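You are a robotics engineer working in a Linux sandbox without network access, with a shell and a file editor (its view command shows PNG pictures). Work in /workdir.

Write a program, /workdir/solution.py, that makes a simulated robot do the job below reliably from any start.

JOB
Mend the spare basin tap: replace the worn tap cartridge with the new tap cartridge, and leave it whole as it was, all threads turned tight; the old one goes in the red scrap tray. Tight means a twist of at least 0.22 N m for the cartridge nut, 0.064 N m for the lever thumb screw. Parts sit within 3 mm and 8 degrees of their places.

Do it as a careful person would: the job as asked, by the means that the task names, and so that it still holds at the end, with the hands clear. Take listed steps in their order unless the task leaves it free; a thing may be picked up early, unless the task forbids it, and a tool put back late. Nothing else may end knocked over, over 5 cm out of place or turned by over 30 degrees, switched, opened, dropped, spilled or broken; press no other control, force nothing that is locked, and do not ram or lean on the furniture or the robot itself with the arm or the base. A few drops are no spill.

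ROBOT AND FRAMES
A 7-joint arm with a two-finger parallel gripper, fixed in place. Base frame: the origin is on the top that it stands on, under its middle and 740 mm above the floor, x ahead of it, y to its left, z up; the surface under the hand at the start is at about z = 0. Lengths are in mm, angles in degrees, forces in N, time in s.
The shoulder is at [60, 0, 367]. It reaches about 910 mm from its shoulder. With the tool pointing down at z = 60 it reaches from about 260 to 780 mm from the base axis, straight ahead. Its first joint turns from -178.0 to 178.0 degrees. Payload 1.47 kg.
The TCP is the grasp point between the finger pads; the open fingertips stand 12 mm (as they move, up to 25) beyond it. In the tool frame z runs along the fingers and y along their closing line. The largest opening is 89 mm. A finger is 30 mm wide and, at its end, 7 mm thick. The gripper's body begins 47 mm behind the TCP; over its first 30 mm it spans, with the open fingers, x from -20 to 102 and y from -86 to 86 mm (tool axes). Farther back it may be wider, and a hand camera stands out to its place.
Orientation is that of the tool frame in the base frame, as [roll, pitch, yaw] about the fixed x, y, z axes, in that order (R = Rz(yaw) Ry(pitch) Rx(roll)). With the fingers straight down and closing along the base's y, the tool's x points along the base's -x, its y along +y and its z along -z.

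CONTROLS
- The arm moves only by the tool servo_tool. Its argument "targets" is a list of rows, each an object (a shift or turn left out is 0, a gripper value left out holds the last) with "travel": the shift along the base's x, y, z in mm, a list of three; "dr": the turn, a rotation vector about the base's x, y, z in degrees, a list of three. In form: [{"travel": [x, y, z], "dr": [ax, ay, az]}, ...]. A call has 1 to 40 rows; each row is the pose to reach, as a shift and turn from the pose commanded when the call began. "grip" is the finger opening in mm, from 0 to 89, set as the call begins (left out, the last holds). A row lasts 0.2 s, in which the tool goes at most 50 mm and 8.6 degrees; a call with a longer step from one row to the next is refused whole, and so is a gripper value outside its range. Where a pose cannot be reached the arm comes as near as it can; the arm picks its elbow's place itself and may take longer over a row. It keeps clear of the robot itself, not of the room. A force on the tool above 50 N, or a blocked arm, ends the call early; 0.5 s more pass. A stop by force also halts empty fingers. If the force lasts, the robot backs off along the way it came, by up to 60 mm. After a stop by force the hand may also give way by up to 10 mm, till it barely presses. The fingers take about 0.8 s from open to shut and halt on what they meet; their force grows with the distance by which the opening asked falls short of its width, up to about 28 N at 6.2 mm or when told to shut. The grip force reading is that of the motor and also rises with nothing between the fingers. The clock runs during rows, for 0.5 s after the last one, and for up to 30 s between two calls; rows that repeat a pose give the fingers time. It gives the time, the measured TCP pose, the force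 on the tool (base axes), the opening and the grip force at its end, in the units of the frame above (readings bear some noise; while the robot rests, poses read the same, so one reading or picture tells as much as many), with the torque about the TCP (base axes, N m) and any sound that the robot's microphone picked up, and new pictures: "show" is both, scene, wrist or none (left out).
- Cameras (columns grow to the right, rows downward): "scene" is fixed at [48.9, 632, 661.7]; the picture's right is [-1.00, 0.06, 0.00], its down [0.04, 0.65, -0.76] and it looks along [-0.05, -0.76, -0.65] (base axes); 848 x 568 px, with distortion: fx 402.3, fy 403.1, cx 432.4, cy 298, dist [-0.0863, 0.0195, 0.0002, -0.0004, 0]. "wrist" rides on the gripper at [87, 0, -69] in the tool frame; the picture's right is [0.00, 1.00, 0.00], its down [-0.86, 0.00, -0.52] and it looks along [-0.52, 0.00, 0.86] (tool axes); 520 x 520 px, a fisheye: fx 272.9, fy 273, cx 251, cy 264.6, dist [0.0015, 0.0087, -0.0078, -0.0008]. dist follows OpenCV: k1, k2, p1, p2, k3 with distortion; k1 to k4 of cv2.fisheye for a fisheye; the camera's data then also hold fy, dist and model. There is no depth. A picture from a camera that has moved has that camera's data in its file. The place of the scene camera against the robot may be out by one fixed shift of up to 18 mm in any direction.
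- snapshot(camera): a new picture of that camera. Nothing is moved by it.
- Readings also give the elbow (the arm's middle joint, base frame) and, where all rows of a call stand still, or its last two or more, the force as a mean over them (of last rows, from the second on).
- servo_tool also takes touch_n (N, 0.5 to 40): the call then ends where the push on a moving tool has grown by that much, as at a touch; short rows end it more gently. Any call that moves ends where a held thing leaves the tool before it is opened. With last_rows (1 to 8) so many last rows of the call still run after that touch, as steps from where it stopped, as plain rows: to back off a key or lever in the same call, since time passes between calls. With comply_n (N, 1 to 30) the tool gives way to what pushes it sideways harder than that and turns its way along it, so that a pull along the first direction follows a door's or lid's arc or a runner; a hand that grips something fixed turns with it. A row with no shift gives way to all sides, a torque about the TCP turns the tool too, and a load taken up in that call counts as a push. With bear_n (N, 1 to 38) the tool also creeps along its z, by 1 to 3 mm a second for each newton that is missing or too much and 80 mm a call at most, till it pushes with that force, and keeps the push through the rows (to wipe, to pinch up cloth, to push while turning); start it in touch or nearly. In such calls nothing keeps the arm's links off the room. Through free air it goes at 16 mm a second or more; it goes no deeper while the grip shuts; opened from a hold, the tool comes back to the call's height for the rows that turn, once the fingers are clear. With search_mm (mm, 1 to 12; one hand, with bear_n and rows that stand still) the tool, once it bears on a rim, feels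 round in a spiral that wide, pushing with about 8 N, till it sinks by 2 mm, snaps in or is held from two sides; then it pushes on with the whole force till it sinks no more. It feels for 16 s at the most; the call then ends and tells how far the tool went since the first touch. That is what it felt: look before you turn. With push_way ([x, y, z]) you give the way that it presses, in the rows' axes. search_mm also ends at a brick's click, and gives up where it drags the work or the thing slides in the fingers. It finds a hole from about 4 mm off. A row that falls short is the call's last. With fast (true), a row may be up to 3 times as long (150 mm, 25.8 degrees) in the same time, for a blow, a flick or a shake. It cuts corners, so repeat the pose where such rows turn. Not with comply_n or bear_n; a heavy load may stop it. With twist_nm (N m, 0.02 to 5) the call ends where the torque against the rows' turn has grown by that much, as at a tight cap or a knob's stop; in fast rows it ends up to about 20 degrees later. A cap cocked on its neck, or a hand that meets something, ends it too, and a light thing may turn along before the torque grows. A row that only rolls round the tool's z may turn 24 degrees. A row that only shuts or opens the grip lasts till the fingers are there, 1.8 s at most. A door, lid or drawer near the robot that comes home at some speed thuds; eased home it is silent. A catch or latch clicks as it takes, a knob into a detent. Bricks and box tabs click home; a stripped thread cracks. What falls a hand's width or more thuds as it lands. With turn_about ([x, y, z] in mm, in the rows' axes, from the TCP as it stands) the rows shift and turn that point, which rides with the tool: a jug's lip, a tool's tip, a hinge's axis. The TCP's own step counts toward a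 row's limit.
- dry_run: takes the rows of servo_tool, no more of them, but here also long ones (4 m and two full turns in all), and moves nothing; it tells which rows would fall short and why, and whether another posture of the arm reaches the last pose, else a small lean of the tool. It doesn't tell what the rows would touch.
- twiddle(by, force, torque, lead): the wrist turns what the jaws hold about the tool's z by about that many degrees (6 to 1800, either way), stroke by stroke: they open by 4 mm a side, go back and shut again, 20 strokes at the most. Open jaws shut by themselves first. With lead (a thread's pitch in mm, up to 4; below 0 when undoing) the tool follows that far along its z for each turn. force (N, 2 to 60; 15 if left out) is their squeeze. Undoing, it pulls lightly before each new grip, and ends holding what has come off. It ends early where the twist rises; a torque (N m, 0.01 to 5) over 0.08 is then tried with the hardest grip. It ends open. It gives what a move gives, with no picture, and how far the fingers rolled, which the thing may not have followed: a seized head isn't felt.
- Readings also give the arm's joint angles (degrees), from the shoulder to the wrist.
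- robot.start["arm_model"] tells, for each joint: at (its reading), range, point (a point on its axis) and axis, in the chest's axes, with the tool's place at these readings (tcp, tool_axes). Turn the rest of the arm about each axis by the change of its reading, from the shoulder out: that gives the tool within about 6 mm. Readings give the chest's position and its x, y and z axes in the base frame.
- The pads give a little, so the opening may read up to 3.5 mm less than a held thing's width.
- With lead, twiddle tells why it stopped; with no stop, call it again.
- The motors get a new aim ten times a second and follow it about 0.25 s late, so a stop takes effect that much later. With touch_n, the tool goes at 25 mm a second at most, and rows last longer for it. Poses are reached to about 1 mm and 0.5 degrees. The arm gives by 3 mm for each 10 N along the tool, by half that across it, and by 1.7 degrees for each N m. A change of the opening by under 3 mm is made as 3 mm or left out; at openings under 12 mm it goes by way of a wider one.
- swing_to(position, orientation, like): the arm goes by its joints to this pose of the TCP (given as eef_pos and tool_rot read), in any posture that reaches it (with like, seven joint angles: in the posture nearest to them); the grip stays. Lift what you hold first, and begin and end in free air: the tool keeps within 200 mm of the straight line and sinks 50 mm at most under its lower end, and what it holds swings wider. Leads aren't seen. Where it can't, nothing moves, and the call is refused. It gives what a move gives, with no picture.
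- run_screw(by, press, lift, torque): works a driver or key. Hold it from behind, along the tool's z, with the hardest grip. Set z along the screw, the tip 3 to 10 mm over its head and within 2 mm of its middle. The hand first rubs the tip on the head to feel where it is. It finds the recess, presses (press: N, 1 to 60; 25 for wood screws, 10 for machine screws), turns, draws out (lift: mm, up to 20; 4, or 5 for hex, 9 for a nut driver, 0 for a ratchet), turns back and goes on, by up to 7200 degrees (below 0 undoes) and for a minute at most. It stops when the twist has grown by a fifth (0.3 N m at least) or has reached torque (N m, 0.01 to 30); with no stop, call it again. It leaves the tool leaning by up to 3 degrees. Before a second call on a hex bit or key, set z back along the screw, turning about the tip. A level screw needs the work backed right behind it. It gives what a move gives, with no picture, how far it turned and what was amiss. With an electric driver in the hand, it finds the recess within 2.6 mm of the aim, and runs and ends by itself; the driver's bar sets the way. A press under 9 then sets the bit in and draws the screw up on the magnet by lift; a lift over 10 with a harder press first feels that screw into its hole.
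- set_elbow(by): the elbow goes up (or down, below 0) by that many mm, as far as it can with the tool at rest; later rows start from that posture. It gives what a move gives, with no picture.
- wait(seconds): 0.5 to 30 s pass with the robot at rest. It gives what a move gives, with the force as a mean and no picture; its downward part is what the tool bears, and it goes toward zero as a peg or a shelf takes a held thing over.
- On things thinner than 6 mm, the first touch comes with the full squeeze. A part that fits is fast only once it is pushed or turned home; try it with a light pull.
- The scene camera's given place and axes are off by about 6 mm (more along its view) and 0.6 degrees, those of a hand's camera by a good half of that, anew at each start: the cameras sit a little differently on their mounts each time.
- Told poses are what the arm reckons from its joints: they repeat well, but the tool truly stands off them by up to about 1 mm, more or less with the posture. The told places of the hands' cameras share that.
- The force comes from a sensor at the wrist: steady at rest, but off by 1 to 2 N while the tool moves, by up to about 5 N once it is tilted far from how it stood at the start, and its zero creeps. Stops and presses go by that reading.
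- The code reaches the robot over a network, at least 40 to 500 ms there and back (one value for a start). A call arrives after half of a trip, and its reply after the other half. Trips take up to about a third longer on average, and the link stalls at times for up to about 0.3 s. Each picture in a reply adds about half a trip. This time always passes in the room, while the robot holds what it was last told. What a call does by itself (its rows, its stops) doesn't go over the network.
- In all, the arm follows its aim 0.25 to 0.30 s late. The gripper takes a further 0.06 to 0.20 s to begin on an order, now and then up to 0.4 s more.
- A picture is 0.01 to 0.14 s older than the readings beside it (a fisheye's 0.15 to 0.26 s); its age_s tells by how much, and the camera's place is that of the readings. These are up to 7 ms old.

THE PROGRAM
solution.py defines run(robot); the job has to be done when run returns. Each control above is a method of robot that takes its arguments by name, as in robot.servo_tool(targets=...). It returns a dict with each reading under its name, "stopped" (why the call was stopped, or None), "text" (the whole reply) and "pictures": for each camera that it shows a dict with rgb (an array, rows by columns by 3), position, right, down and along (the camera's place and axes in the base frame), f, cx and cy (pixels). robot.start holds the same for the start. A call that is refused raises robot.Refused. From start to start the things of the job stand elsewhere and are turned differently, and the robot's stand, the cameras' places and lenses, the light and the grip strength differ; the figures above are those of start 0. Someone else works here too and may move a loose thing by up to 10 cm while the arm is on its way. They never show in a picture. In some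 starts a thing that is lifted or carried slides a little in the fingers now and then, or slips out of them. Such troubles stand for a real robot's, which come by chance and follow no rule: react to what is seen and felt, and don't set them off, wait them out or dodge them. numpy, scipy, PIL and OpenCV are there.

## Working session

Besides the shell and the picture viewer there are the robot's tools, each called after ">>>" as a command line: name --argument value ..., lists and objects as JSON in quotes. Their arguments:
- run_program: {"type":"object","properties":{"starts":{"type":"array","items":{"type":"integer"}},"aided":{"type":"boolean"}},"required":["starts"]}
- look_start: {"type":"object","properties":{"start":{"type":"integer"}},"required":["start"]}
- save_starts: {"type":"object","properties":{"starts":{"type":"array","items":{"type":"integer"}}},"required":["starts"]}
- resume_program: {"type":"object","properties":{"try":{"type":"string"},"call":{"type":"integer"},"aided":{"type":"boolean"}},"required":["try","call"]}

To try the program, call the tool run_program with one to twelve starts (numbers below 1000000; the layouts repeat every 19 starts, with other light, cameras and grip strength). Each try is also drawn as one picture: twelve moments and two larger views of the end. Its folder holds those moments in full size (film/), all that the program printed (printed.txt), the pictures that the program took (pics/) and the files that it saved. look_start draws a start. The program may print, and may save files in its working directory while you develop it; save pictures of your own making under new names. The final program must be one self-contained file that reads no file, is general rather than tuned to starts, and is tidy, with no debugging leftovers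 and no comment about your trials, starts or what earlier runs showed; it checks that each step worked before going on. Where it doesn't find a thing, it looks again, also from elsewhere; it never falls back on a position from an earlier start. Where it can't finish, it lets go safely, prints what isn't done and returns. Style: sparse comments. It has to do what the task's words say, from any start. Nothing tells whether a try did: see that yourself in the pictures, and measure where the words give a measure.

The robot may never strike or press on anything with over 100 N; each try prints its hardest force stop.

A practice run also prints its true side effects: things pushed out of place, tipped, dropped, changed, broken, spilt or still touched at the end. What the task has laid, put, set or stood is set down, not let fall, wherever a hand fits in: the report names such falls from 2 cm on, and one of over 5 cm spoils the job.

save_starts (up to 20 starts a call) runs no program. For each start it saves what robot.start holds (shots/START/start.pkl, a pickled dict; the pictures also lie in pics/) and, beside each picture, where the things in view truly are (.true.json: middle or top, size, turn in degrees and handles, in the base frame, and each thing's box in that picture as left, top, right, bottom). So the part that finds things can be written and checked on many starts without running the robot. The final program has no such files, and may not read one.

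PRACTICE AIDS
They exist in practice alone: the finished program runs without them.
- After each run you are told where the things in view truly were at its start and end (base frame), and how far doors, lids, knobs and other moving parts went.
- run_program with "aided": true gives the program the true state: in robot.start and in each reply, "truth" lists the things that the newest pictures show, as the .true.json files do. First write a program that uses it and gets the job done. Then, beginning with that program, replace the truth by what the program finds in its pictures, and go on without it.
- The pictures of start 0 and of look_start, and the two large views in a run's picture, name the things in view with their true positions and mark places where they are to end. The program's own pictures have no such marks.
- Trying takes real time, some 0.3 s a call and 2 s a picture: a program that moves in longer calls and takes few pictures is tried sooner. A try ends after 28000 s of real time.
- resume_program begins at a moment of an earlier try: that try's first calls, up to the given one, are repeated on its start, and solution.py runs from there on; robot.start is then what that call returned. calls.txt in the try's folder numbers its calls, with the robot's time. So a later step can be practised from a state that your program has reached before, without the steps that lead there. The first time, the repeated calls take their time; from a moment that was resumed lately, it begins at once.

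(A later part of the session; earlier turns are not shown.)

>>> run_program --starts '[98,110,111,112,113,114,115,116,117,118]' --aided true

```text
start 98: the program ran to its end; ended at 665 s after 324 calls; force stops 0; side effects: none; picture: runs/029_start98/film.png
truly, at the start (base frame, mm): new tap cartridge middle [531.0, 205.0, 45.0], turned -105.0 degrees; tap dome middle [640.0, 46.0, 127.0], turned 135.0 degrees; tap lever middle [663.0, 69.0, 162.0], turned 135.0 degrees; lever thumb screw middle [640.0, 46.0, 172.0], turned 135.0 degrees; red scrap tray inside top [389.0, 248.0, 16.0], turned 135.0 degrees; tap leaflet middle [380.0, -151.0, 133.0], turned 120.0 degrees
truly, at the end (base frame, mm): tap dome middle [639.0, 47.0, 127.0], turned 135.0 degrees; tap lever middle [662.0, 69.0, 162.0], turned 134.0 degrees; lever thumb screw middle [639.0, 47.0, 172.0], turned 80.0 degrees; worn tap cartridge middle [395.0, 250.0, 49.0], turned 135.0 degrees; red scrap tray inside top [389.0, 248.0, 16.0], turned 135.0 degrees; spare basin tap middle [666.0, 73.0, 66.0], turned 135.0 degrees; tap repair board middle [650.0, 57.0, 6.0], turned 135.0 degrees; tap leaflet middle [380.0, -151.0, 133.0], turned 120.0 degrees; red scrap tray middle [389.0, 248.0, 23.0], turned 135.0 degrees
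The tap is mended.

start 110: the program ran to its end; ended at 1175 s after 487 calls; force stops 6, the hardest at 53 N; side effects: wt lever is still touched; picture: runs/029_start110/film.png
truly, at the start (base frame, mm): new tap cartridge middle [479.0, 125.0, 45.0], turned -3.0 degrees; tap dome middle [534.0, 11.0, 127.0], turned 135.0 degrees; tap lever middle [557.0, 34.0, 162.0], turned 135.0 degrees; lever thumb screw middle [534.0, 11.0, 172.0], turned 135.0 degrees; red scrap tray inside top [283.0, 212.0, 16.0], turned 135.0 degrees; tap leaflet middle [357.0, -263.0, 133.0], turned 127.0 degrees; spare basin tap middle [561.0, 38.0, 66.0], turned 135.0 degrees
truly, at the end (base frame, mm): tap dome middle [533.0, 11.0, 127.0], turned 98.0 degrees; tap lever middle [517.0, 39.0, 161.0], turned -149.0 degrees; worn tap cartridge middle [286.0, 214.0, 49.0], turned 135.0 degrees; red scrap tray inside top [283.0, 212.0, 16.0], turned 135.0 degrees; spare basin tap middle [560.0, 38.0, 66.0], turned 135.0 degrees; tap repair board middle [544.0, 21.0, 6.0], turned 135.0 degrees; tap leaflet middle [357.0, -263.0, 133.0], turned 127.0 degrees; red scrap tray middle [283.0, 212.0, 23.0], turned 135.0 degrees
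DROP lever call 303
TROUBLE fit ['lever', 0] it does not go on call 348
TROUBLE fit ['lever', 1] something is in the way call 387
TROUBLE fit ['lever', 2] something is in the way call 426
TROUBLE fit ['lever', 3] there is no free place for it on the board call 451
TROUBLE fit ['lever', 4] there is no free place for it on the board call 468
TROUBLE fit ['lever', 5] there is no free place for it on the board call 485
Not done: fit the lever (there is no free place for it on the board); fit the thumb screw

start 111: the program ran to its end; ended at 835 s after 394 calls; force stops 0; side effects: none; picture: runs/029_start111/film.png
truly, at the start (base frame, mm): new tap cartridge middle [565.0, 334.0, 45.0], turned -112.0 degrees; tap dome middle [605.0, 82.0, 127.0], turned 135.0 degrees; tap lever middle [628.0, 105.0, 162.0], turned 135.0 degrees; lever thumb screw middle [605.0, 82.0, 172.0], turned 135.0 degrees; red scrap tray inside top [353.0, 283.0, 16.0], turned 135.0 degrees; tap leaflet middle [386.0, -148.0, 133.0], turned 153.0 degrees
truly, at the end (base frame, mm): tap dome middle [605.0, 81.0, 127.0], turned 135.0 degrees; tap lever middle [628.0, 104.0, 162.0], turned 134.0 degrees; lever thumb screw middle [605.0, 81.0, 172.0], turned 79.0 degrees; worn tap cartridge middle [359.0, 286.0, 49.0], turned 135.0 degrees; red scrap tray inside top [354.0, 283.0, 16.0], turned 135.0 degrees; spare basin tap middle [632.0, 108.0, 66.0], turned 135.0 degrees; tap repair board middle [615.0, 92.0, 6.0], turned 135.0 degrees; tap leaflet middle [386.0, -148.0, 133.0], turned 153.0 degrees; red scrap tray middle [354.0, 283.0, 23.0], turned 135.0 degrees
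DROP lever call 92
TROUBLE remove ['lever', 0] it slipped out of the fingers call 94
DROP lever call 308
TROUBLE fit ['lever', 0] it slipped out of the fingers call 310
The tap is mended.

start 112: the program ran to its end; ended at 2353 s after 979 calls; force stops 0; side effects: none; picture: runs/029_start112/film.png
truly, at the start (base frame, mm): new tap cartridge middle [523.0, 148.0, 45.0], turned 73.0 degrees; tap dome middle [640.0, -25.0, 127.0], turned 135.0 degrees; tap lever middle [663.0, -2.0, 162.0], turned 135.0 degrees; lever thumb screw middle [640.0, -25.0, 172.0], turned 135.0 degrees; red scrap tray inside top [389.0, 177.0, 16.0], turned 135.0 degrees; red scrap tray middle [389.0, 177.0, 23.0], turned 135.0 degrees
truly, at the end (base frame, mm): new tap cartridge middle [641.0, -23.0, 127.0], turned 135.0 degrees; tap dome middle [640.0, -24.0, 127.0], turned 135.0 degrees; tap lever middle [663.0, -1.0, 162.0], turned 135.0 degrees; lever thumb screw middle [559.0, 36.0, 23.0], turned 3.0 degrees; worn tap cartridge middle [395.0, 180.0, 49.0], turned 135.0 degrees; red scrap tray inside top [389.0, 177.0, 16.0], turned 135.0 degrees; spare basin tap middle [667.0, 3.0, 66.0], turned 135.0 degrees; tap repair board middle [651.0, -14.0, 6.0], turned 135.0 degrees; red scrap tray middle [389.0, 177.0, 23.0], turned 135.0 degrees; tap leaflet middle [400.0, -260.0, 133.0], turned 119.0 degrees
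DROP lever call 88
TROUBLE remove ['lever', 0] it slipped out of the fingers call 90
TROUBLE remove ['lever', 1] it could not be stood upright call 330
DROP lever call 563
TROUBLE fit ['lever', 0] it slipped out of the fingers call 565
TROUBLE fit ['thumb screw', 0] the fingers meet something call 789
TROUBLE fit ['thumb screw', 1] the fingers meet something call 822
TROUBLE fit ['thumb screw', 2] the fingers meet something call 875
TROUBLE fit ['thumb screw', 3] the fingers meet something call 910
TROUBLE fit ['thumb screw', 4] the fingers meet something call 948
TROUBLE fit ['thumb screw', 5] the fingers meet something call 978
Not done: fit the thumb screw (the fingers meet something)

start 113: the program ran to its end; ended at 1371 s after 655 calls; force stops 0; side effects: none; picture: runs/029_start113/film.png
truly, at the start (base frame, mm): new tap cartridge middle [383.0, 490.0, 45.0], turned 142.0 degrees; tap dome middle [520.0, 485.0, 127.0], turned 180.0 degrees; tap lever middle [520.0, 518.0, 162.0], turned 180.0 degrees; lever thumb screw middle [520.0, 485.0, 172.0], turned 180.0 degrees; red scrap tray inside top [200.0, 450.0, 16.0], turned 180.0 degrees; red scrap tray middle [200.0, 450.0, 23.0], turned 180.0 degrees; tap leaflet middle [482.0, 179.0, 133.0], turned 177.0 degrees
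truly, at the end (base frame, mm): tap dome middle [519.0, 485.0, 127.0], turned -180.0 degrees; tap lever middle [519.0, 518.0, 162.0], turned -179.0 degrees; lever thumb screw middle [519.0, 485.0, 172.0], turned 107.0 degrees; worn tap cartridge middle [204.0, 455.0, 49.0], turned 179.0 degrees; red scrap tray inside top [200.0, 450.0, 16.0], turned 180.0 degrees; spare basin tap middle [519.0, 523.0, 66.0], turned 180.0 degrees; tap repair board middle [520.0, 500.0, 6.0], turned 180.0 degrees; tap leaflet middle [482.0, 179.0, 133.0], turned 177.0 degrees; red scrap tray middle [200.0, 450.0, 23.0], turned 180.0 degrees
DROP lever call 89
TROUBLE remove ['lever', 0] it slipped out of the fingers call 91
TROUBLE fit ['new cartridge', 0] it does not go on call 277
DROP lever call 421
TROUBLE fit ['lever', 0] it slipped out of the fingers call 424
TROUBLE fit ['thumb screw', 0] something is in the way call 600
The tap is mended.

start 114: the program ran to its end; ended at 961 s after 466 calls; force stops 0; side effects: none; picture: runs/029_start114/film.png
truly, at the start (base frame, mm): new tap cartridge middle [566.0, 101.0, 45.0], turned -155.0 degrees; tap dome middle [640.0, -24.0, 127.0], turned 135.0 degrees; tap lever middle [663.0, -1.0, 162.0], turned 135.0 degrees; lever thumb screw middle [640.0, -24.0, 172.0], turned 135.0 degrees; red scrap tray inside top [489.0, 224.0, 16.0], turned -38.0 degrees; tap leaflet middle [439.0, -220.0, 133.0], turned 138.0 degrees
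truly, at the end (base frame, mm): tap dome middle [640.0, -25.0, 127.0], turned 81.0 degrees; tap lever middle [663.0, -2.0, 162.0], turned 134.0 degrees; lever thumb screw middle [640.0, -25.0, 172.0], turned 122.0 degrees; worn tap cartridge middle [492.0, 225.0, 49.0], turned 135.0 degrees; red scrap tray inside top [489.0, 224.0, 16.0], turned -38.0 degrees; spare basin tap middle [667.0, 2.0, 66.0], turned 135.0 degrees; tap repair board middle [651.0, -14.0, 6.0], turned 135.0 degrees; tap leaflet middle [439.0, -220.0, 133.0], turned 138.0 degrees; red scrap tray middle [489.0, 224.0, 23.0], turned -38.0 degrees
DROP thumb screw call 72
TROUBLE remove ['thumb screw', 0] it slipped out of the fingers call 74
DROP dome call 218
TROUBLE remove ['dome', 0] it slipped out of the fingers call 220
The tap is mended.

start 115: the program ran to its end; ended at 770 s after 403 calls; force stops 0; side effects: none; picture: runs/029_start115/film.png
truly, at the start (base frame, mm): new tap cartridge middle [484.0, 140.0, 45.0], turned 67.0 degrees; tap dome middle [605.0, 82.0, 127.0], turned 135.0 degrees; tap lever middle [628.0, 105.0, 162.0], turned 135.0 degrees; lever thumb screw middle [605.0, 82.0, 172.0], turned 135.0 degrees; red scrap tray inside top [444.0, 300.0, 16.0], turned -93.0 degrees; red scrap tray middle [444.0, 300.0, 23.0], turned -93.0 degrees
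truly, at the end (base frame, mm): tap dome middle [605.0, 81.0, 127.0], turned 135.0 degrees; tap lever middle [628.0, 104.0, 162.0], turned 134.0 degrees; lever thumb screw middle [605.0, 81.0, 172.0], turned -169.0 degrees; worn tap cartridge middle [448.0, 304.0, 49.0], turned 135.0 degrees; red scrap tray inside top [444.0, 300.0, 16.0], turned -93.0 degrees; spare basin tap middle [632.0, 108.0, 66.0], turned 135.0 degrees; tap repair board middle [615.0, 92.0, 6.0], turned 135.0 degrees; red scrap tray middle [444.0, 300.0, 23.0], turned -93.0 degrees; tap leaflet middle [351.0, -171.0, 133.0], turned 147.0 degrees
The tap is mended.

start 116: the program ran to its end; ended at 963 s after 422 calls; force stops 0; side effects: none; picture: runs/029_start116/film.png
truly, at the start (base frame, mm): new tap cartridge middle [407.0, 231.0, 45.0], turned 54.0 degrees; tap dome middle [569.0, 117.0, 127.0], turned 135.0 degrees; tap lever middle [592.0, 140.0, 162.0], turned 135.0 degrees; lever thumb screw middle [569.0, 117.0, 172.0], turned 135.0 degrees; red scrap tray inside top [318.0, 318.0, 16.0], turned 135.0 degrees; red scrap tray middle [318.0, 318.0, 23.0], turned 135.0 degrees
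truly, at the end (base frame, mm): tap dome middle [569.0, 117.0, 127.0], turned 135.0 degrees; tap lever middle [593.0, 139.0, 162.0], turned 135.0 degrees; lever thumb screw middle [569.0, 117.0, 172.0], turned 74.0 degrees; worn tap cartridge middle [324.0, 320.0, 49.0], turned 135.0 degrees; red scrap tray inside top [318.0, 318.0, 16.0], turned 135.0 degrees; spare basin tap middle [596.0, 144.0, 66.0], turned 135.0 degrees; tap repair board middle [580.0, 127.0, 6.0], turned 135.0 degrees; red scrap tray middle [318.0, 318.0, 23.0], turned 135.0 degrees
DROP lever call 89
TROUBLE remove ['lever', 0] it slipped out of the fingers call 91
DROP lever call 297
TROUBLE fit ['lever', 0] it slipped out of the fingers call 299
The tap is mended.

start 117: the program ran to its end; ended at 866 s after 401 calls; force stops 0; side effects: none; picture: runs/029_start117/film.png
truly, at the start (base frame, mm): new tap cartridge middle [531.0, 205.0, 45.0], turned -105.0 degrees; tap dome middle [640.0, 46.0, 127.0], turned 135.0 degrees; tap lever middle [663.0, 69.0, 162.0], turned 135.0 degrees; lever thumb screw middle [640.0, 46.0, 172.0], turned 135.0 degrees; red scrap tray inside top [389.0, 248.0, 16.0], turned 135.0 degrees; red scrap tray middle [389.0, 248.0, 23.0], turned 135.0 degrees
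truly, at the end (base frame, mm): tap dome middle [640.0, 46.0, 127.0], turned 135.0 degrees; tap lever middle [663.0, 69.0, 162.0], turned 135.0 degrees; lever thumb screw middle [640.0, 46.0, 172.0], turned 84.0 degrees; worn tap cartridge middle [394.0, 248.0, 49.0], turned 136.0 degrees; red scrap tray inside top [389.0, 248.0, 16.0], turned 135.0 degrees; spare basin tap middle [667.0, 73.0, 66.0], turned 135.0 degrees; tap repair board middle [651.0, 57.0, 6.0], turned 135.0 degrees; tap leaflet middle [380.0, -151.0, 133.0], turned 120.0 degrees; red scrap tray middle [389.0, 248.0, 23.0], turned 135.0 degrees
DROP lever call 89
TROUBLE remove ['lever', 0] it slipped out of the fingers call 91
DROP lever call 299
TROUBLE fit ['lever', 0] it slipped out of the fingers call 301
The tap is mended.

start 118: the program ran to its end; ended at 1740 s after 636 calls; force stops 0; side effects: none; picture: runs/029_start118/film.png
truly, at the start (base frame, mm): new tap cartridge middle [468.0, 46.0, 45.0], turned -159.0 degrees; tap dome middle [569.0, 46.0, 127.0], turned 135.0 degrees; tap lever middle [592.0, 69.0, 162.0], turned 135.0 degrees; lever thumb screw middle [569.0, 46.0, 172.0], turned 135.0 degrees; red scrap tray inside top [318.0, 248.0, 16.0], turned 135.0 degrees; red scrap tray middle [318.0, 248.0, 23.0], turned 135.0 degrees
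truly, at the end (base frame, mm): tap dome middle [569.0, 47.0, 127.0], turned 135.0 degrees; tap lever middle [592.0, 70.0, 162.0], turned 135.0 degrees; lever thumb screw middle [569.0, 47.0, 172.0], turned 81.0 degrees; worn tap cartridge middle [325.0, 251.0, 49.0], turned 135.0 degrees; red scrap tray inside top [318.0, 248.0, 16.0], turned 135.0 degrees; spare basin tap middle [596.0, 73.0, 66.0], turned 135.0 degrees; tap repair board middle [580.0, 57.0, 6.0], turned 135.0 degrees; tap leaflet middle [402.0, -158.0, 133.0], turned 135.0 degrees; red scrap tray middle [318.0, 248.0, 23.0], turned 135.0 degrees
DROP lever call 91
TROUBLE remove ['lever', 0] it slipped out of the fingers call 93
DROP lever call 462
TROUBLE fit ['lever', 0] it slipped out of the fingers call 464
The tap is mended.
```

```bash
cd /workdir; cat dev/show.py; python3 dev/show.py runs/029_start110 296 460 "lever,dome" "" | cut -c1-250 | head -230
```

```text
import sys,re
d,a,b=sys.argv[1],int(sys.argv[2]),int(sys.argv[3]); key=sys.argv[4] if len(sys.argv)>4 else ''; skip=sys.argv[5].split(',') if len(sys.argv)>5 else []
n=0; last=None
for l in open('/workdir/runs/%s/log.txt'%d):
    l=l.rstrip(); m=re.match(r'#(\d+) ',l)
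    if m: n=int(m.group(1))
    if not a<=n<=b: continue
    if m and ' look ' in l[:14]:
        t='; '.join(x for x in re.findall(r'[a-z ]+ \[[^;]*',l.split(' ',3)[3] if len(l.split(' ',3))>3 else '') if any(k in x for k in key.split(',')))
        if t!=last and t: print('#%d look'%n,t); last=t
        continue
    if re.match(r'#\d+ look_from',l) or '= fit_plate' in l or any(s in l for s in skip): continue
    l=re.sub(r'np\.float64\(([-\d]+\.?\d{0,2})\d*\)',r'\1',l).replace('array(','').replace('])',']'); l=re.sub(r'(\d\.\d\d)\d+',r'\1',l); l=re.sub(r' cpu 0\.\d| j7 \S+| t\d+\.\d|(?<=\d)\.0(?=[,\]])','',l); l=re.sub(r' +',' ',l).replace(', ',',')
    if '== sight' in l: l=re.sub(r',\[\[.*','',l)
    print(l[:260])Traceback (most recent call last):
  File "/workdir/dev/show.py", line 4, in <module>
    for l in open('/workdir/runs/%s/log.txt'%d):
             ~~~~^^^^^^^^^^^^^^^^^^^^^^^^^^^^^^
FileNotFoundError: [Errno 2] No such file or directory: '/workdir/runs/runs/029_start110/log.txt'
```

```bash
cd /workdir; python3 dev/show.py 029_start110 296 392 "lever,dome" "quality" | cut -c1-230
```

```text
#296 lower_and_clasp<take<fit p[364,93.5,83.5] r[-179.9,-0.1,44.6] F[0,-0.6,-0.7] M[0.08,0.01,0] op59.5/0.0
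#297 touch<lower_and_clasp<take {'touch_n': 4} p[364.7,94.2,38.2] r[-179.9,-0.1,44.6] F[0.1,-0.6,-0.8] M[0.08,0.02,0] op59.5/0.0
#298 clasp<lower_and_clasp<take {'grip': 0} p[364.4,94.1,38.2] r[-179.8,-0.1,44.6] F[0.2,-1,-0.6] M[0.13,0.04,0] op42.0/27.6
#299 lift<take<fit {'touch_n': 14} p[364.1,93.9,58.3] r[-179.9,-0.1,44.6] F[0,-0.7,-2.2] M[0.1,0.01,0] op42.0/27.7
#300 lift<take<fit p[364,94.1,219.5] r[-179.9,-0.1,44.6] F[0.2,-0.8,-2.1] M[0.1,0.04,0] op42.0/27.7
 == take ['lever'] True
#301 travel<over_tap<lower_on p[532.9,10.6,218.9] r[-179.9,-0.1,44.5] F[0.1,-0.8,-1.8] M[0.11,0.02,0] op42.0/27.9
#302 look  dome [533,11,127] y98 t0;  lever [555,34,205] y136 t4
 == over_tap [] ([532.54,11.16,0. ],44.75)
#303 lower_on<fit p[533,11.5,200.3] r[-179.9,-0.1,44.6] F[0,-0.7,-1.9] M[0.11,0.01,0] op42.0/27.4
DROP lever call 303
#304 touch<lower_on<fit {'touch_n': 3,'grip': 49.0} p[532.9,11.3,189] r[-179.9,-0.1,44.6] F[0.1,-0.8,-0.9] M[0.12,0.02,0] op49.2/0.2
#305 touch<lower_on<fit {'grip': 0} p[533.3,11.2,190.1] r[-179.9,-0.1,44.6] F[-0.8,-0.9,2.1] M[0.12,-0.01,0.01] op38.9/27.6
#306 lower_on<fit p[532.3,11.4,213.8] r[-179.9,-0.1,44.5] F[0.2,-0.5,-2.1] M[0.08,0.05,0] op38.9/27.8
#307 lower_on<fit p[531.8,10.3,213.4] r[-179.9,-0.1,44.6] F[0,-0.5,-2] M[0.07,0.02,0] op38.9/28.3
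#308 touch<lower_on<fit {'touch_n': 3} p[532.9,11,194.7] r[179.9,-0.5,44.7] F[2.3,0.9,-3] M[0.12,-0.1,0] op38.9/28.5 stopped in row 9: touch
#309 lower_on<fit p[533,11.1,198.8] r[179.9,-0.1,44.7] F[4,-0.2,-3.5] M[0.06,-0.1,0.01] op38.9/28.0
#310 lower_on<fit p[532.6,11.2,199.5] r[179.9,0.3,44.7] F[0.9,-0.4,-1] M[0.1,-0.03,0] op38.9/28.0
#311 touch<lower_on<fit {'touch_n': 3} p[533.3,11.2,189.9] r[179.9,0.2,44.7] F[0.2,-0.5,2.1] M[0.12,-0.05,0.01] op38.9/27.7 stopped in row 5: touch
#312 lower_on<fit p[533.1,11.8,193.1] r[-179.7,0.2,44.7] F[2.4,-0.3,-2.8] M[0.12,-0.1,0.01] op38.9/28.4
#313 lower_on<fit p[533.2,10.9,194.3] r[-179.8,0,44.8] F[3,1.3,-2.8] M[0.17,-0.1,0] op38.9/27.6
#314 touch<lower_on<fit {'touch_n': 3} p[533.3,10.8,190.7] r[-179.7,0.1,44.7] F[2.3,1.6,-2] M[0.14,-0.06,0] op38.9/27.6 stopped in row 4: touch
#315 lower_on<fit p[532.9,11,193.8] r[179.8,-0.2,44.8] F[2.8,1.6,-3.3] M[0.14,-0.07,0] op38.9/27.9
#316 lower_on<fit p[532.5,11.5,194.8] r[179.5,-0.3,44.7] F[4.6,-0.6,-3.4] M[0.07,-0.13,0] op38.9/27.5
#317 touch<lower_on<fit {'touch_n': 3} p[532.6,11.2,190.2] r[179.6,-0.2,44.7] F[2.4,-0.3,-1] M[0.02,-0.1,0] op38.9/28.0 stopped in row 4: touch
#318 lower_on<fit p[532.9,11.4,194.4] r[-179.9,0.1,44.8] F[5.6,0.5,-2.9] M[0.07,-0.21,0.01] op38.9/28.3
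#319 lower_on<fit p[532.5,11.8,194.9] r[179.8,-0.1,45.1] F[6.8,-0.9,-2.2] M[0.03,-0.24,0.01] op38.9/27.5
#320 touch<lower_on<fit {'touch_n': 3} p[532.5,11.9,194.4] r[179.7,-0.2,45.1] F[2,-0.6,-2.1] M[0.08,-0.03,0] op38.9/28.1 stopped in row 2: touch
#321 lower_on<fit p[532.6,12.2,198.9] r[-179.7,0,45.1] F[0.3,-0.5,-2.1] M[0.08,0.01,0.01] op38.9/27.5
#322 lower_on<fit p[534.3,11,199.2] r[-179.8,0,44.6] F[0,-0.4,-2.2] M[0.05,0.01,0] op38.9/28.6
#323 touch<lower_on<fit {'touch_n': 3} p[533.1,11,190.1] r[-179.7,0,44.6] F[-0.8,-0.7,-0.2] M[0.05,0.05,0] op38.9/27.6 stopped in row 5: touch
#324 lower_on<fit p[534.1,10.7,193.5] r[179.8,-0.1,44.7] F[0,0.2,-2.6] M[0.08,0.05,-0.01] op38.9/27.8
#325 lower_on<fit p[532.7,11,194.2] r[179.7,-0.5,44.8] F[2.8,2.7,-2.8] M[0.19,-0.06,0] op38.9/27.8
#326 touch<lower_on<fit {'touch_n': 3} p[532.6,10.8,189.9] r[179.8,-0.6,44.8] F[2.2,1.8,-2.2] M[0.14,-0.04,0] op38.9/27.9 stopped in row 4: touch
#327 lower_on<fit p[532.9,11.1,193.3] r[-180,0.1,45] F[3.9,3,-3.9] M[0.18,-0.12,0] op38.9/27.9
#328 lower_on<fit p[533.3,11.6,193.8] r[-180,0.6,44.8] F[0.1,-0.3,-2.2] M[0.05,0.03,0] op38.9/28.0
#329 touch<lower_on<fit {'touch_n': 3} p[533.3,11.2,189.9] r[-180,0.5,44.8] F[-0.5,-0.5,-1.1] M[0.05,0.04,-0.01] op38.9/27.9 stopped in row 4: touch
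#330 lower_on<fit p[533.1,11.4,193.7] r[-179.8,0.1,44.9] F[0.1,-0.4,-2.2] M[0.05,0.02,-0.01] op38.9/28.1
#331 lower_on<fit p[532.9,10.8,194.4] r[-179.9,-0.2,44.9] F[2.3,2.1,-2.6] M[0.17,-0.02,0] op38.9/28.0
#332 touch<lower_on<fit {'touch_n': 3} p[532.7,10.7,190] r[-179.8,-0.4,45] F[0.9,1.6,-1] M[0.16,-0.02,0] op38.9/27.7 stopped in row 4: touch
#333 lower_on<fit p[532.8,10.9,193.3] r[180,0.2,45.1] F[3.7,3.5,-3.9] M[0.21,-0.13,0.01] op38.9/27.6
#334 lower_on<fit p[532.8,11.2,193.8] r[179.7,0.4,44.5] F[3.1,0.8,-3.7] M[0.09,-0.12,0] op38.9/28.4
#335 touch<lower_on<fit {'touch_n': 3} p[533.1,11.2,189.9] r[179.7,0.4,44.6] F[-0.1,0,2.1] M[0.13,-0.03,0] op38.9/27.6 stopped in row 4: touch
#336 lower_on<fit p[532.8,11.6,193] r[-179.8,0,44.6] F[3.1,-0.5,-3.2] M[0.07,-0.11,0] op38.9/27.8
#337 lower_on<fit p[532.3,11.6,194.3] r[179.7,-0.4,44.7] F[6.8,0.7,-3.4] M[0.11,-0.25,0.02] op38.9/28.1
#338 touch<lower_on<fit {'touch_n': 3} p[532.4,11.4,191] r[179.7,-0.4,44.7] F[1.9,-0.4,-2.7] M[0.08,-0.05,0] op38.9/27.9 stopped in row 4: touch
#339 lower_on<fit p[532.9,11.2,195.9] r[180,0.2,44.7] F[0.9,-0.6,-2.2] M[0.07,0,-0.01] op38.9/27.6
#340 lower_on<fit p[534.4,11.6,194.7] r[-179.8,0.4,44.7] F[-1.7,-1.1,-2] M[0.03,0.06,0] op38.9/28.4
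#341 touch<lower_on<fit {'touch_n': 3} p[534.3,11.8,194.7] r[-179.9,0.4,44.7] F[-1.6,-0.8,-1.6] M[0.03,0.06,0] op38.9/28.0 stopped in row 2: touch
#342 lower_on<fit p[535.7,11.9,198.9] r[179.8,-0.3,44.8] F[0.1,-0.7,-1.9] M[0.09,0.03,0] op38.9/28.4
#343 lower_on<fit p[530.8,8.6,200.6] r[179.8,-0.6,44.7] F[1.5,1.4,0.9] M[0.14,-0.03,-0.01] op38.9/27.8
#344 touch<lower_on<fit {'touch_n': 3} p[530.3,8.3,200.8] r[179.9,-0.6,44.8] F[0.9,0.6,-0.2] M[0.07,-0.05,-0.01] op38.9/28.4 stopped in row 2: touch
#345 lower_on<fit p[529.8,7.8,204.4] r[-179.7,0,44.8] F[0.1,-0.6,-2.1] M[0.09,0.02,-0.01] op38.9/28.2
#346 lower_on<fit p[535.6,13.9,204.1] r[-179.8,0,44.8] F[-0.1,-0.7,-2.1] M[0.1,0,0] op38.9/28.0
#347 touch<lower_on<fit {'touch_n': 3} p[535.9,13.8,196.3] r[-179.8,0,44.8] F[-0.2,-0.3,-0.3] M[0.04,0,0] op38.9/27.7 stopped in row 5: touch
#348 lower_on<fit p[535.5,13.7,200.2] r[179.6,0.4,44.7] F[0,-0.5,-1.8] M[0.06,0.01,0] op38.9/27.8
TROUBLE fit ['lever',0] it does not go on call 348
#349 park<withdraw p[535.5,14.2,219.8] r[179.8,0.4,44.9] F[-0.3,-0.4,-2.3] M[0.06,-0.01,-0.01] op38.9/28.6
 == free_places ['lever'] [([433.14,123.42,39. ],224.75),([433.14,123.42,39. ],254.75)]
#350 travel<park<withdraw p[432.5,123.6,219.4] r[180,0.4,44.8] F[-0.1,-0.4,-2.1] M[0.05,0,0.01] op38.9/27.8
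#351 put_down<park<withdraw p[432.6,123.6,98.7] r[179.9,0.4,44.9] F[-0.2,-0.6,-1.7] M[0.08,-0.02,0.01] op38.9/27.7
#352 touch<put_down<park {'touch_n': 3} p[432.2,123.3,55.2] r[179.9,0.3,44.8] F[0.5,-0.1,-0.8] M[0.06,0,-0.01] op38.9/28.0 stopped in row 9: touch
#353 park<withdraw p[432.4,124.1,219.6] r[-180,-0.2,44.8] F[-0.1,-0.4,-2.1] M[0.05,-0.01,-0.01] op38.9/28.2
 == free_places ['lever'] [([ 636.28,-170.06,39. ],224.75),([452.99,201.56,39. ],254.75)]
#354 travel<park<withdraw p[636.4,-170.4,219.7] r[179.9,-0.1,44.7] F[0.1,-0.1,-2] M[0,0.03,0] op38.9/27.8
#355 put_down<park<withdraw p[637.4,-170,98.8] r[179.8,-0.1,44.7] F[0.1,-0.2,-1.9] M[0.03,0.02,-0.01] op38.9/28.0
#356 touch<put_down<park {'touch_n': 3} p[637.6,-169.9,57.6] r[179.9,-0.1,44.7] F[-0.1,-0.2,-0.9] M[0.05,0,0] op38.9/28.3 stopped in row 9: touch
#357 park<withdraw p[636.7,-169.7,219.6] r[-179.8,0,44.7] F[0,-0.3,-2.1] M[0.03,0.01,0] op38.9/28.4
 == free_places ['lever'] [([683.67,-49.01,39. ],224.75),([452.99,201.56,39. ],254.75)]
#358 travel<park<withdraw p[682.9,-48.4,219.5] r[-179.8,0,44.7] F[0,-0.2,-2.1] M[0.02,0.01,-0.01] op38.9/28.6
#359 put_down<park<withdraw p[684.2,-48.7,99] r[-179.8,-0.1,44.7] F[0,-0.2,-2] M[0.03,0.01,0] op38.9/27.5
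#360 touch<put_down<park {'touch_n': 3} p[684,-49.5,57.5] r[-179.9,-0.1,44.7] F[0.4,-0.2,-0.9] M[0.05,-0.02,0] op38.9/27.6 stopped in row 9: touch
#361 park<withdraw p[683.2,-48.8,218.2] r[-179.8,0,44.7] F[0.1,-0.3,-2] M[0.03,0.03,0] op38.9/27.9
 == free_places ['lever'] [([488.96,166.83,39. ],224.75),([452.99,201.56,39. ],254.75)]
#362 travel<park<withdraw p[487.5,167.2,218.1] r[-180,0.3,44.8] F[0,-0.5,-2] M[0.06,0.02,0] op38.9/27.8
#363 travel<park<withdraw p[489.5,167.3,219.7] r[-179.9,-0.2,44.8] F[0,-0.3,-2.1] M[0.04,0,0] op38.9/28.1
#364 put_down<park<withdraw p[489.6,166.7,98.5] r[-179.9,-0.2,44.9] F[-0.2,-0.2,-2] M[0.02,-0.01,0] op38.9/27.8
#365 touch<put_down<park {'touch_n': 3} p[490,167.3,57.2] r[-179.9,-0.3,44.9] F[0.3,-0.1,-1.3] M[0.06,0,0] op38.9/27.9 stopped in row 9: touch
#366 put_down<withdraw p[489.1,166.5,98] r[-180,0.3,44.8] F[0,-0.3,-2] M[0.04,0.02,-0.01] op38.9/27.7
#367 touch<put_down<withdraw {'touch_n': 3} p[489.6,167.4,57.4] r[179.9,0.2,44.8] F[0.3,-0.4,-0.7] M[0.07,0.02,0] op38.9/28.0 stopped in row 9: touch
#368 put_down<withdraw p[489.1,166.3,98.2] r[179.9,0.1,44.8] F[0.1,-0.7,-2] M[0.09,0.04,0] op38.9/27.8
#369 touch<put_down<withdraw {'touch_n': 3} p[489.6,167,57] r[179.8,-0.1,44.8] F[0.2,-0.2,-0.6] M[0.05,-0.02,0] op38.9/28.2 stopped in row 9: touch
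#370 travel<over_tap<recover p[489.3,166.7,219.7] r[-179.7,0.1,44.7] F[0,-0.3,-1.9] M[0.05,0.02,-0.01] op38.9/27.6
#371 travel<over_tap<recover p[532.7,10.5,219.3] r[-179.8,0,44.8] F[0,-0.4,-2.1] M[0.05,0.01,0] op38.9/28.2
#372 look  dome [533,11,127] y98 t0;  lever [555,33,181] y135 t23
 == over_tap [] ([532.19,11.04,0. ],44.71)
#373 feel_top<recover<fit p[532,11.2,237.6] r[-179.7,0,44.7] F[0.2,-0.2,-1.8] M[0.04,0.03,-0.01] op38.9/27.6
#374 feel_top<recover<fit {'grip': 20} p[532.2,11.1,237.5] r[-179.8,0,44.7] F[0.1,-0.3,-2] M[0.04,0.02,0] op38.9/28.5
#375 touch<feel_top<recover {'touch_n': 2.5} p[533,11.4,202.8] r[-179.8,0,44.8] F[0.7,0.1,-1] M[0.07,-0.03,-0.01] op38.9/28.0 stopped in row 20: touch
 == feel_top ['lever'] 10.09
#376 recover<fit p[531.7,11.3,212.8] r[179.9,0,44.7] F[0.1,-0.5,-2.1] M[0.07,0.02,0] op38.9/27.9
#380 look  dome [533,11,127] y98 t0;  lever [516,-17,210] y-29 t23
#382 look  dome [533,11,127] y98 t0;  lever [562,11,210] y91 t23
#384 look  dome [533,11,127] y98 t0;  lever [516,37,209] y-149 t24
 = fit_pose (0.7,'[531.86 10.75 153.01] tilt 88 axis 79 x -10.2')
 = fit_pose (2.1,'[538.47 7.73 142.87] tilt 84 axis 155 x -112.3')
 == inspect ['lever'] (0.01,'[538.47 7.73 142.87] tilt 84 axis 155 x -112.3') cpu 40.0
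 == free_places ['lever'] [([402.88,236.05,39. ],224.71),([402.88,236.05,39. ],194.71)]
#385 travel<park<recover p[401.7,235.6,219.8] r[-179.7,0,44.9] F[0.4,-0.6,-2] M[0.09,0.07,0] op38.9/28.2
#386 put_down<park<recover p[402.1,236,98.3] r[179.9,0.2,44.9] F[0.3,-0.7,-2.2] M[0.08,0.04,0] op38.9/27.4
#387 touch<put_down<park {'touch_n': 3} p[402.8,235.9,61.6] r[179.9,0.3,44.8] F[0.3,-0.4,-1.7] M[0.05,0.04,0] op38.9/27.7 stopped in row 9: touch
TROUBLE fit ['lever',1] something is in the way call 387
#388 park<withdraw p[401.5,235.7,220] r[-179.9,-0.3,44.8] F[0.4,-0.1,-1.8] M[0.01,0.06,0] op38.9/27.8
 == free_places ['lever'] [([323.75,312.46,39. ],224.71),([330.7 ,319.66,39. ],254.71)]
#389 travel<park<withdraw p[323.2,312,219.8] r[-179.9,-0.3,44.8] F[0.3,-0.4,-1.9] M[0.05,0.05,0] op38.9/27.9
#390 put_down<park<withdraw p[323.1,312.6,98] r[-179.9,-0.3,44.8] F[0.3,-0.1,-1.7] M[0.03,0.04,0] op38.9/28.1
#391 touch<put_down<park {'touch_n': 3} p[322.9,312.4,58.3] r[180,-0.5,44.8] F[0.3,-0.4,0.2] M[0.05,0.07,0] op38.9/28.0 stopped in row 9: touch
#392 park<withdraw p[322.8,312.7,219.3] r[179.8,0.3,44.4] F[0.3,-0.2,-1.9] M[0.03,0.06,0] op38.9/27.7
 == free_places ['lever'] [([ 720.87,-154.44,39. ],224.71),([ 720.87,-154.44,39. ],194.71)]
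```

```bash
cd /workdir; python3 dev/show.py 029_start110 440 490 "lever" "quality" | cut -c1-200 | tail -42; python3 dev/show.py 029_start113 232 284 "new c" "quality" | cut -c1-200
```

```text
#458 feel_top<recover<fit {'grip': 20} p[532.3,11,237.1] r[-179.9,0.2,44.6] F[0.4,0.1,-2.1] M[-0.01,0.07,0.01] op38.9/28.0
#459 touch<feel_top<recover {'touch_n': 2.5} p[533.1,10.7,198] r[-179.9,0.3,44.6] F[0,0.2,-0.7] M[-0.05,0.09,0] op38.9/27.5 stopped in row 22: touch
 == feel_top ['lever'] 5.29
#460 recover<fit p[532.5,11.2,207.9] r[-179.8,-0.2,44.6] F[0.5,0.2,-2.1] M[-0.03,0.08,0.01] op38.9/28.1
#464 look  lever [515,-19,216] y-29 t3
#466 look  lever [567,12,216] y91 t4
#468 look  lever [515,41,217] y-149 t4
 = fit_pose (6.9,'[529.96 22.11 148.98] tilt 87 axis -90 x -16.8')
 = fit_pose (3,'[531.59 1.02 151.51] tilt 91 axis 95 x 5.0')
 == inspect ['lever'] (0.05,'[529.96 22.11 148.98] tilt 87 axis -90 x -16.8') cpu 41.7
 == free_places ['lever'] []
TROUBLE fit ['lever',4] there is no free place for it on the board call 468
 == free_places ['lever'] []
 == free_places ['lever'] []
 == free_places ['lever'] []
 == free_places ['lever'] []
#469 put_down<withdraw p[534.5,9.3,186] r[180,-0.3,121.1] F[-1.4,0.3,3] M[-0.01,0.08,0.01] op38.9/28.1 stopped in row 4: the force on the tool passed its limit at 50 N (the readings are from after the
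#470 put_down<withdraw p[534.5,8.8,184.5] r[-180,-0.3,121] F[-0.9,-0.5,1.1] M[0,0.06,0.01] op38.9/27.7 stopped in row 2: the force on the tool passed its limit at 50 N (the readings are from after the
#471 travel<over_tap<recover p[534.5,9.7,219.2] r[-179.9,-0.3,121.1] F[0.7,0,-1.9] M[0,0.11,0] op38.9/28.5
#472 travel<over_tap<recover p[532.8,11.2,219.3] r[-179.8,0,44.9] F[0.2,-0.1,-2.1] M[0.02,0.05,0.01] op38.9/27.6
#473 look  lever [557,36,196] y135 t0
 == over_tap [] ([532.56,11.15,0. ],44.65)
#474 feel_top<recover<fit p[532.6,11.5,236.9] r[-179.8,0,45] F[0.3,-0.1,-2.1] M[0.01,0.06,0] op38.9/27.9
#475 feel_top<recover<fit {'grip': 20} p[532.9,11.4,236.9] r[-179.8,0,45] F[0.3,-0.1,-2.2] M[0.01,0.06,0.01] op38.9/27.5
#476 touch<feel_top<recover {'touch_n': 2.5} p[533.3,11.2,198.3] r[-179.9,0,45] F[0.5,0,-0.9] M[0,0.05,0.01] op38.9/27.5 stopped in row 22: touch
 == feel_top ['lever'] 5.59
#477 recover<fit p[532.4,12.1,208.2] r[-179.8,0,45] F[0.3,0.1,-2.1] M[-0.01,0.05,0.01] op38.9/27.7
#481 look  lever [516,-19,220] y-29 t0
#483 look  lever [566,12,219] y91 t1
#485 look  lever [515,41,218] y-149 t3
 = fit_pose (5.1,'[527.53 22.17 151.24] tilt 87 axis -84 x -8.6')
 = fit_pose (1.9,'[523.85 3.57 151.47] tilt 89 axis 35 x -53.6')
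 == inspect ['lever'] (0.04,'[527.53 22.17 151.24] tilt 87 axis -84 x -8.6') cpu 34.6
 == free_places ['lever'] []
TROUBLE fit ['lever',5] there is no free place for it on the board call 485
 == free_places ['lever'] []
 == free_places ['lever'] []
 == free_places ['lever'] []
 == free_places ['lever'] []
#486 put_down<withdraw p[534.4,9.6,186.2] r[-179.8,0.5,121] F[-2.2,0.3,2.8] M[0.05,0.06,0.01] op38.9/27.6 stopped in row 4: the force on the tool passed its limit at 50 N (the readings are from after 
#487 put_down<withdraw p[534.2,9.6,184.7] r[-179.6,0.5,121] F[-1,-0.7,0.3] M[0.05,0.03,0.01] op38.9/27.9 stopped in row 2: the force on the tool passed its limit at 50 N (the readings are from after t
Not done: fit the lever (there is no free place for it on the board) fit the thumb screw
#232 touch<lower_on<fit {'touch_n': 3} p[519.6,484.1,183] r[-179.8,0,89.5] F[2,2.1,-1] M[0.06,-0.14,0.01] op9.9/27.8 stopped in row 3: touch
#233 lower_on<fit p[518.3,483,193.4] r[-179.5,0.2,89.5] F[0.2,0.5,-0.7] M[-0.09,0.05,0] op9.9/27.6
#234 lower_on<fit p[518.3,486.6,193.4] r[-179.6,0.1,89] F[0,0.3,-0.5] M[-0.07,0,0] op9.9/27.9
#235 touch<lower_on<fit {'touch_n': 3} p[519.5,486.3,189.3] r[-179.6,0.2,89] F[0.2,0,0.3] M[-0.08,-0.01,0.01] op9.9/27.5 stopped in row 4: touch
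#236 lower_on<fit p[518.9,486.1,192.4] r[179.9,0.1,89] F[0,0.3,-0.7] M[-0.06,0,0.01] op9.9/27.7
#237 lower_on<fit p[520.3,484.8,192.5] r[179.9,0.1,89] F[0,0.3,-0.7] M[-0.06,0.01,0] op9.9/27.8
#238 touch<lower_on<fit {'touch_n': 3} p[520.1,485,166.3] r[-180,0.1,89] F[0.2,0.2,0] M[-0.08,0.08,0.01] op9.9/27.4 stopped in row 12: touch
#239 bear<lower_on<fit {'bear_n': 5,'comply_n': 1.5} p[520.2,485,166.2] r[179.9,-0.1,89] F[-0.3,0.3,4.4] M[0.04,0,0] op9.9/27.5
#240 lower_on<fit p[519.9,484,188] r[-179.9,0.1,88.9] F[0.3,0.7,-0.4] M[-0.07,0.05,0] op9.9/27.4
#241 lower_on<fit p[519.3,485.4,187.6] r[179.8,0.4,89.3] F[2.4,-1.1,-0.4] M[-0.12,-0.07,0.02] op9.9/28.1
#242 touch<lower_on<fit {'touch_n': 3} p[518.9,484.9,166.2] r[179.5,0.3,89.2] F[2.8,-0.2,-0.4] M[-0.01,-0.08,0] op9.9/27.6 stopped in row 10: touch
#243 bear<lower_on<fit {'bear_n': 5,'comply_n': 1.5} p[519.7,485.5,166.1] r[-179.9,0.3,89.2] F[1.2,-0.8,4.5] M[-0.1,-0.08,0] op9.9/28.6
#244 lower_on<fit p[518.5,485,189] r[-179.6,0.4,89.2] F[1.6,0.5,0.3] M[-0.07,0.01,0] op9.9/28.1
#245 lower_on<fit p[518,484.2,189.4] r[-179.7,0.3,89.2] F[1.6,1,0.9] M[-0.02,-0.03,0] op9.9/27.7
#246 touch<lower_on<fit {'touch_n': 3} p[518.3,484.3,188.9] r[-179.9,0.3,89.2] F[1.4,0.9,0.6] M[-0.09,-0.04,0.01] op9.9/28.0 stopped in row 3: touch
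#247 lower_on<fit p[516.5,484.1,191.5] r[-179.8,0.3,89.2] F[0,0.6,-0.9] M[-0.1,0,0] op9.9/28.4
#248 lower_on<fit p[520,485.4,191.6] r[-179.9,0.3,89.2] F[0,0,-0.5] M[-0.02,0.01,0] op9.9/28.2
#249 touch<lower_on<fit {'touch_n': 3} p[519.9,486.1,187.5] r[-179.8,0.3,89.2] F[-0.3,0,-0.7] M[-0.08,0.01,0] op9.9/28.1 stopped in row 4: touch
#250 lower_on<fit p[519.7,485.7,192.5] r[-179.8,-0.2,89.2] F[-0.2,0.3,-1.1] M[-0.07,-0.01,0.01] op9.9/28.0
#251 lower_on<fit p[519.8,482.3,192.6] r[-179.8,-0.2,89.2] F[0.4,0.1,-0.6] M[-0.03,0.07,0] op9.9/27.7
#252 touch<lower_on<fit {'touch_n': 3} p[519.4,483.5,174.2] r[-179.8,-0.6,89.2] F[1.1,2.3,-1.2] M[0.02,0.06,0] op9.9/28.0 stopped in row 8: touch
#253 bear<lower_on<fit {'bear_n': 5,'comply_n': 1.5} p[520.2,483.6,166.3] r[179.9,-0.5,89.1] F[-0.6,1.2,3.5] M[-0.02,0.02,0] op9.9/28.0
#254 lower_on<fit p[520.2,482.7,189.2] r[-179.8,0.2,89.1] F[0.1,1.1,0.4] M[0.03,0.05,0] op9.9/28.0
#255 lower_on<fit p[520,486.4,187.4] r[-179.9,0.7,89.5] F[0.9,-1.8,-1.3] M[-0.25,-0.12,0] op9.9/27.6
#256 touch<lower_on<fit {'touch_n': 3} p[519.9,486.7,177.7] r[-179.9,1,89.4] F[0.4,-1.9,-0.6] M[-0.2,0.01,0] op9.9/28.1 stopped in row 6: touch
#257 bear<lower_on<fit {'bear_n': 5,'comply_n': 1.5} p[519.6,485.2,166.2] r[-179.8,0,89.6] F[-0.5,-2.1,5.9] M[-0.27,0.07,-0.01] op9.9/28.2
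#258 lower_on<fit p[519.6,484.4,187.9] r[-179.7,-0.1,89.7] F[0.4,0.6,0.2] M[-0.09,0.02,-0.01] op9.9/28.2
#259 lower_on<fit p[520.1,483.5,187.1] r[-179.7,-0.2,89.2] F[0.3,3,-1.2] M[0.11,0.03,0] op9.9/27.8
#260 touch<lower_on<fit {'touch_n': 3} p[520.4,483.7,166.2] r[-179.7,-0.1,89.2] F[-0.2,3.4,-0.4] M[0.09,-0.02,0.01] op9.9/27.4 stopped in row 10: touch
#261 bear<lower_on<fit {'bear_n': 5,'comply_n': 1.5} p[520.9,484.2,166.2] r[-179.3,0.3,89.1] F[-0.3,1.3,5] M[0.02,0.02,0] op9.9/27.8
#262 lower_on<fit p[519.7,484.2,187.3] r[-179.9,0.2,89] F[0,2.7,-1.8] M[0.27,0.05,-0.01] op9.9/27.5
#263 lower_on<fit p[518.5,486.2,188.9] r[179.8,0.8,88.9] F[2,-1.5,0.5] M[-0.16,-0.11,0] op9.9/28.3
#264 touch<lower_on<fit {'touch_n': 3} p[518.3,486.5,189] r[179.7,1,89] F[1.9,-1.7,0.4] M[-0.14,-0.06,0] op9.9/28.3 stopped in row 2: touch
#265 lower_on<fit p[517.4,487.9,192.9] r[-179.5,-0.6,89] F[0.2,0.2,-0.4] M[-0.04,0.04,0] op9.9/27.9
#266 lower_on<fit p[517.3,484.6,193.3] r[-179.5,-0.6,89.5] F[0.4,0.5,-0.4] M[-0.08,0.07,0] op9.9/27.9
#267 touch<lower_on<fit {'touch_n': 3} p[518.1,484.6,189.7] r[-179.6,-0.5,89.5] F[0.8,-0.2,-0.3] M[-0.05,-0.01,0] op9.9/27.6 stopped in row 4: touch
#268 lower_on<fit p[517.3,484.7,194.1] r[-179.6,0,89.5] F[0,0.2,-0.9] M[-0.04,0.01,0] op9.9/27.9
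#269 lower_on<fit p[519.9,487.7,193.4] r[-179.8,0,89.1] F[0.1,0.1,-0.7] M[-0.05,0.03,0] op9.9/28.0
#270 touch<lower_on<fit {'touch_n': 3} p[519.9,487.6,189.6] r[-179.8,0,89.1] F[0.2,-0.2,-0.3] M[-0.08,0.03,0.01] op9.9/28.0 stopped in row 4: touch
#271 lower_on<fit p[519.9,487.9,194.2] r[-179.8,-0.1,89.1] F[0.2,0.2,-0.7] M[-0.04,0.03,0] op9.9/27.5
#272 lower_on<fit p[519.9,481.5,193.7] r[-179.8,0,89.1] F[0.3,0.4,-0.8] M[-0.08,0.04,0] op9.9/27.8
#273 touch<lower_on<fit {'touch_n': 3} p[520.3,482.6,188.9] r[-179.8,-0.2,89.1] F[0.2,1.7,0.1] M[0.02,0.04,0] op9.9/28.4 stopped in row 4: touch
#274 lower_on<fit p[520,481.1,191.8] r[179.6,0.3,89.1] F[0.3,0.3,-0.8] M[-0.05,0.05,0] op9.9/27.8
#275 lower_on<fit p[519,488.3,192.1] r[179.7,0.3,89.1] F[0.2,0.2,-0.6] M[-0.04,0.04,0] op9.9/28.1
#276 touch<lower_on<fit {'touch_n': 3} p[519.1,488.5,190.2] r[179.6,0.2,89.1] F[0.1,0.4,0.2] M[-0.04,0.01,0] op9.9/28.0 stopped in row 3: touch
#277 lower_on<fit p[519.3,488.5,193.2] r[-179.8,0.3,89.6] F[0.2,0.3,-0.8] M[-0.05,0.03,0] op9.9/27.3
TROUBLE fit ['new cartridge',0] it does not go on call 277
#278 park<withdraw p[519.4,489,219.7] r[-179.9,0.3,89.6] F[0.3,0.3,-0.4] M[-0.07,0.05,-0.01] op9.9/27.4
 == free_places ['new cartridge'] [([380.,498.,81.],269.22),([380.,488.,81.],239.22)]
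#279 travel<park<withdraw p[379.8,498.1,220.2] r[-179.8,0.1,89.6] F[0.2,0.4,-0.7] M[-0.06,0.04,0] op9.9/27.9
#280 put_down<park<withdraw p[380.1,498.4,141] r[-179.8,0,89.6] F[0.2,0.1,-1] M[-0.05,0.04,0] op9.9/28.3
#281 touch<put_down<park {'touch_n': 3} p[380.4,498.1,97] r[-179.8,0.1,89.6] F[0.3,0.1,-0.7] M[-0.04,0.05,0] op9.9/27.5
#282 touch<put_down<park {'touch_n': 2} p[380.4,498.1,83.4] r[-179.8,0.1,89.6] F[0.2,0.6,0.2] M[-0.1,0.03,0] op9.9/27.6 stopped in row 8: touch
#283 release<put_down<park {'grip': 27.9} p[380.3,498.1,83.3] r[179.7,0,89.6] F[0.4,0.4,-0.4] M[-0.07,0.08,0] op28.2/0.0
#284 put_down<park<withdraw p[379.7,498.5,138.3] r[179.7,0,89.6] F[0.2,0.1,-0.5] M[-0.03,0.05,-0.01] op28.2/0.1
 == put_down [] [380.4 498.1 12. ] tilt 0 axis -45 x 89.2
```

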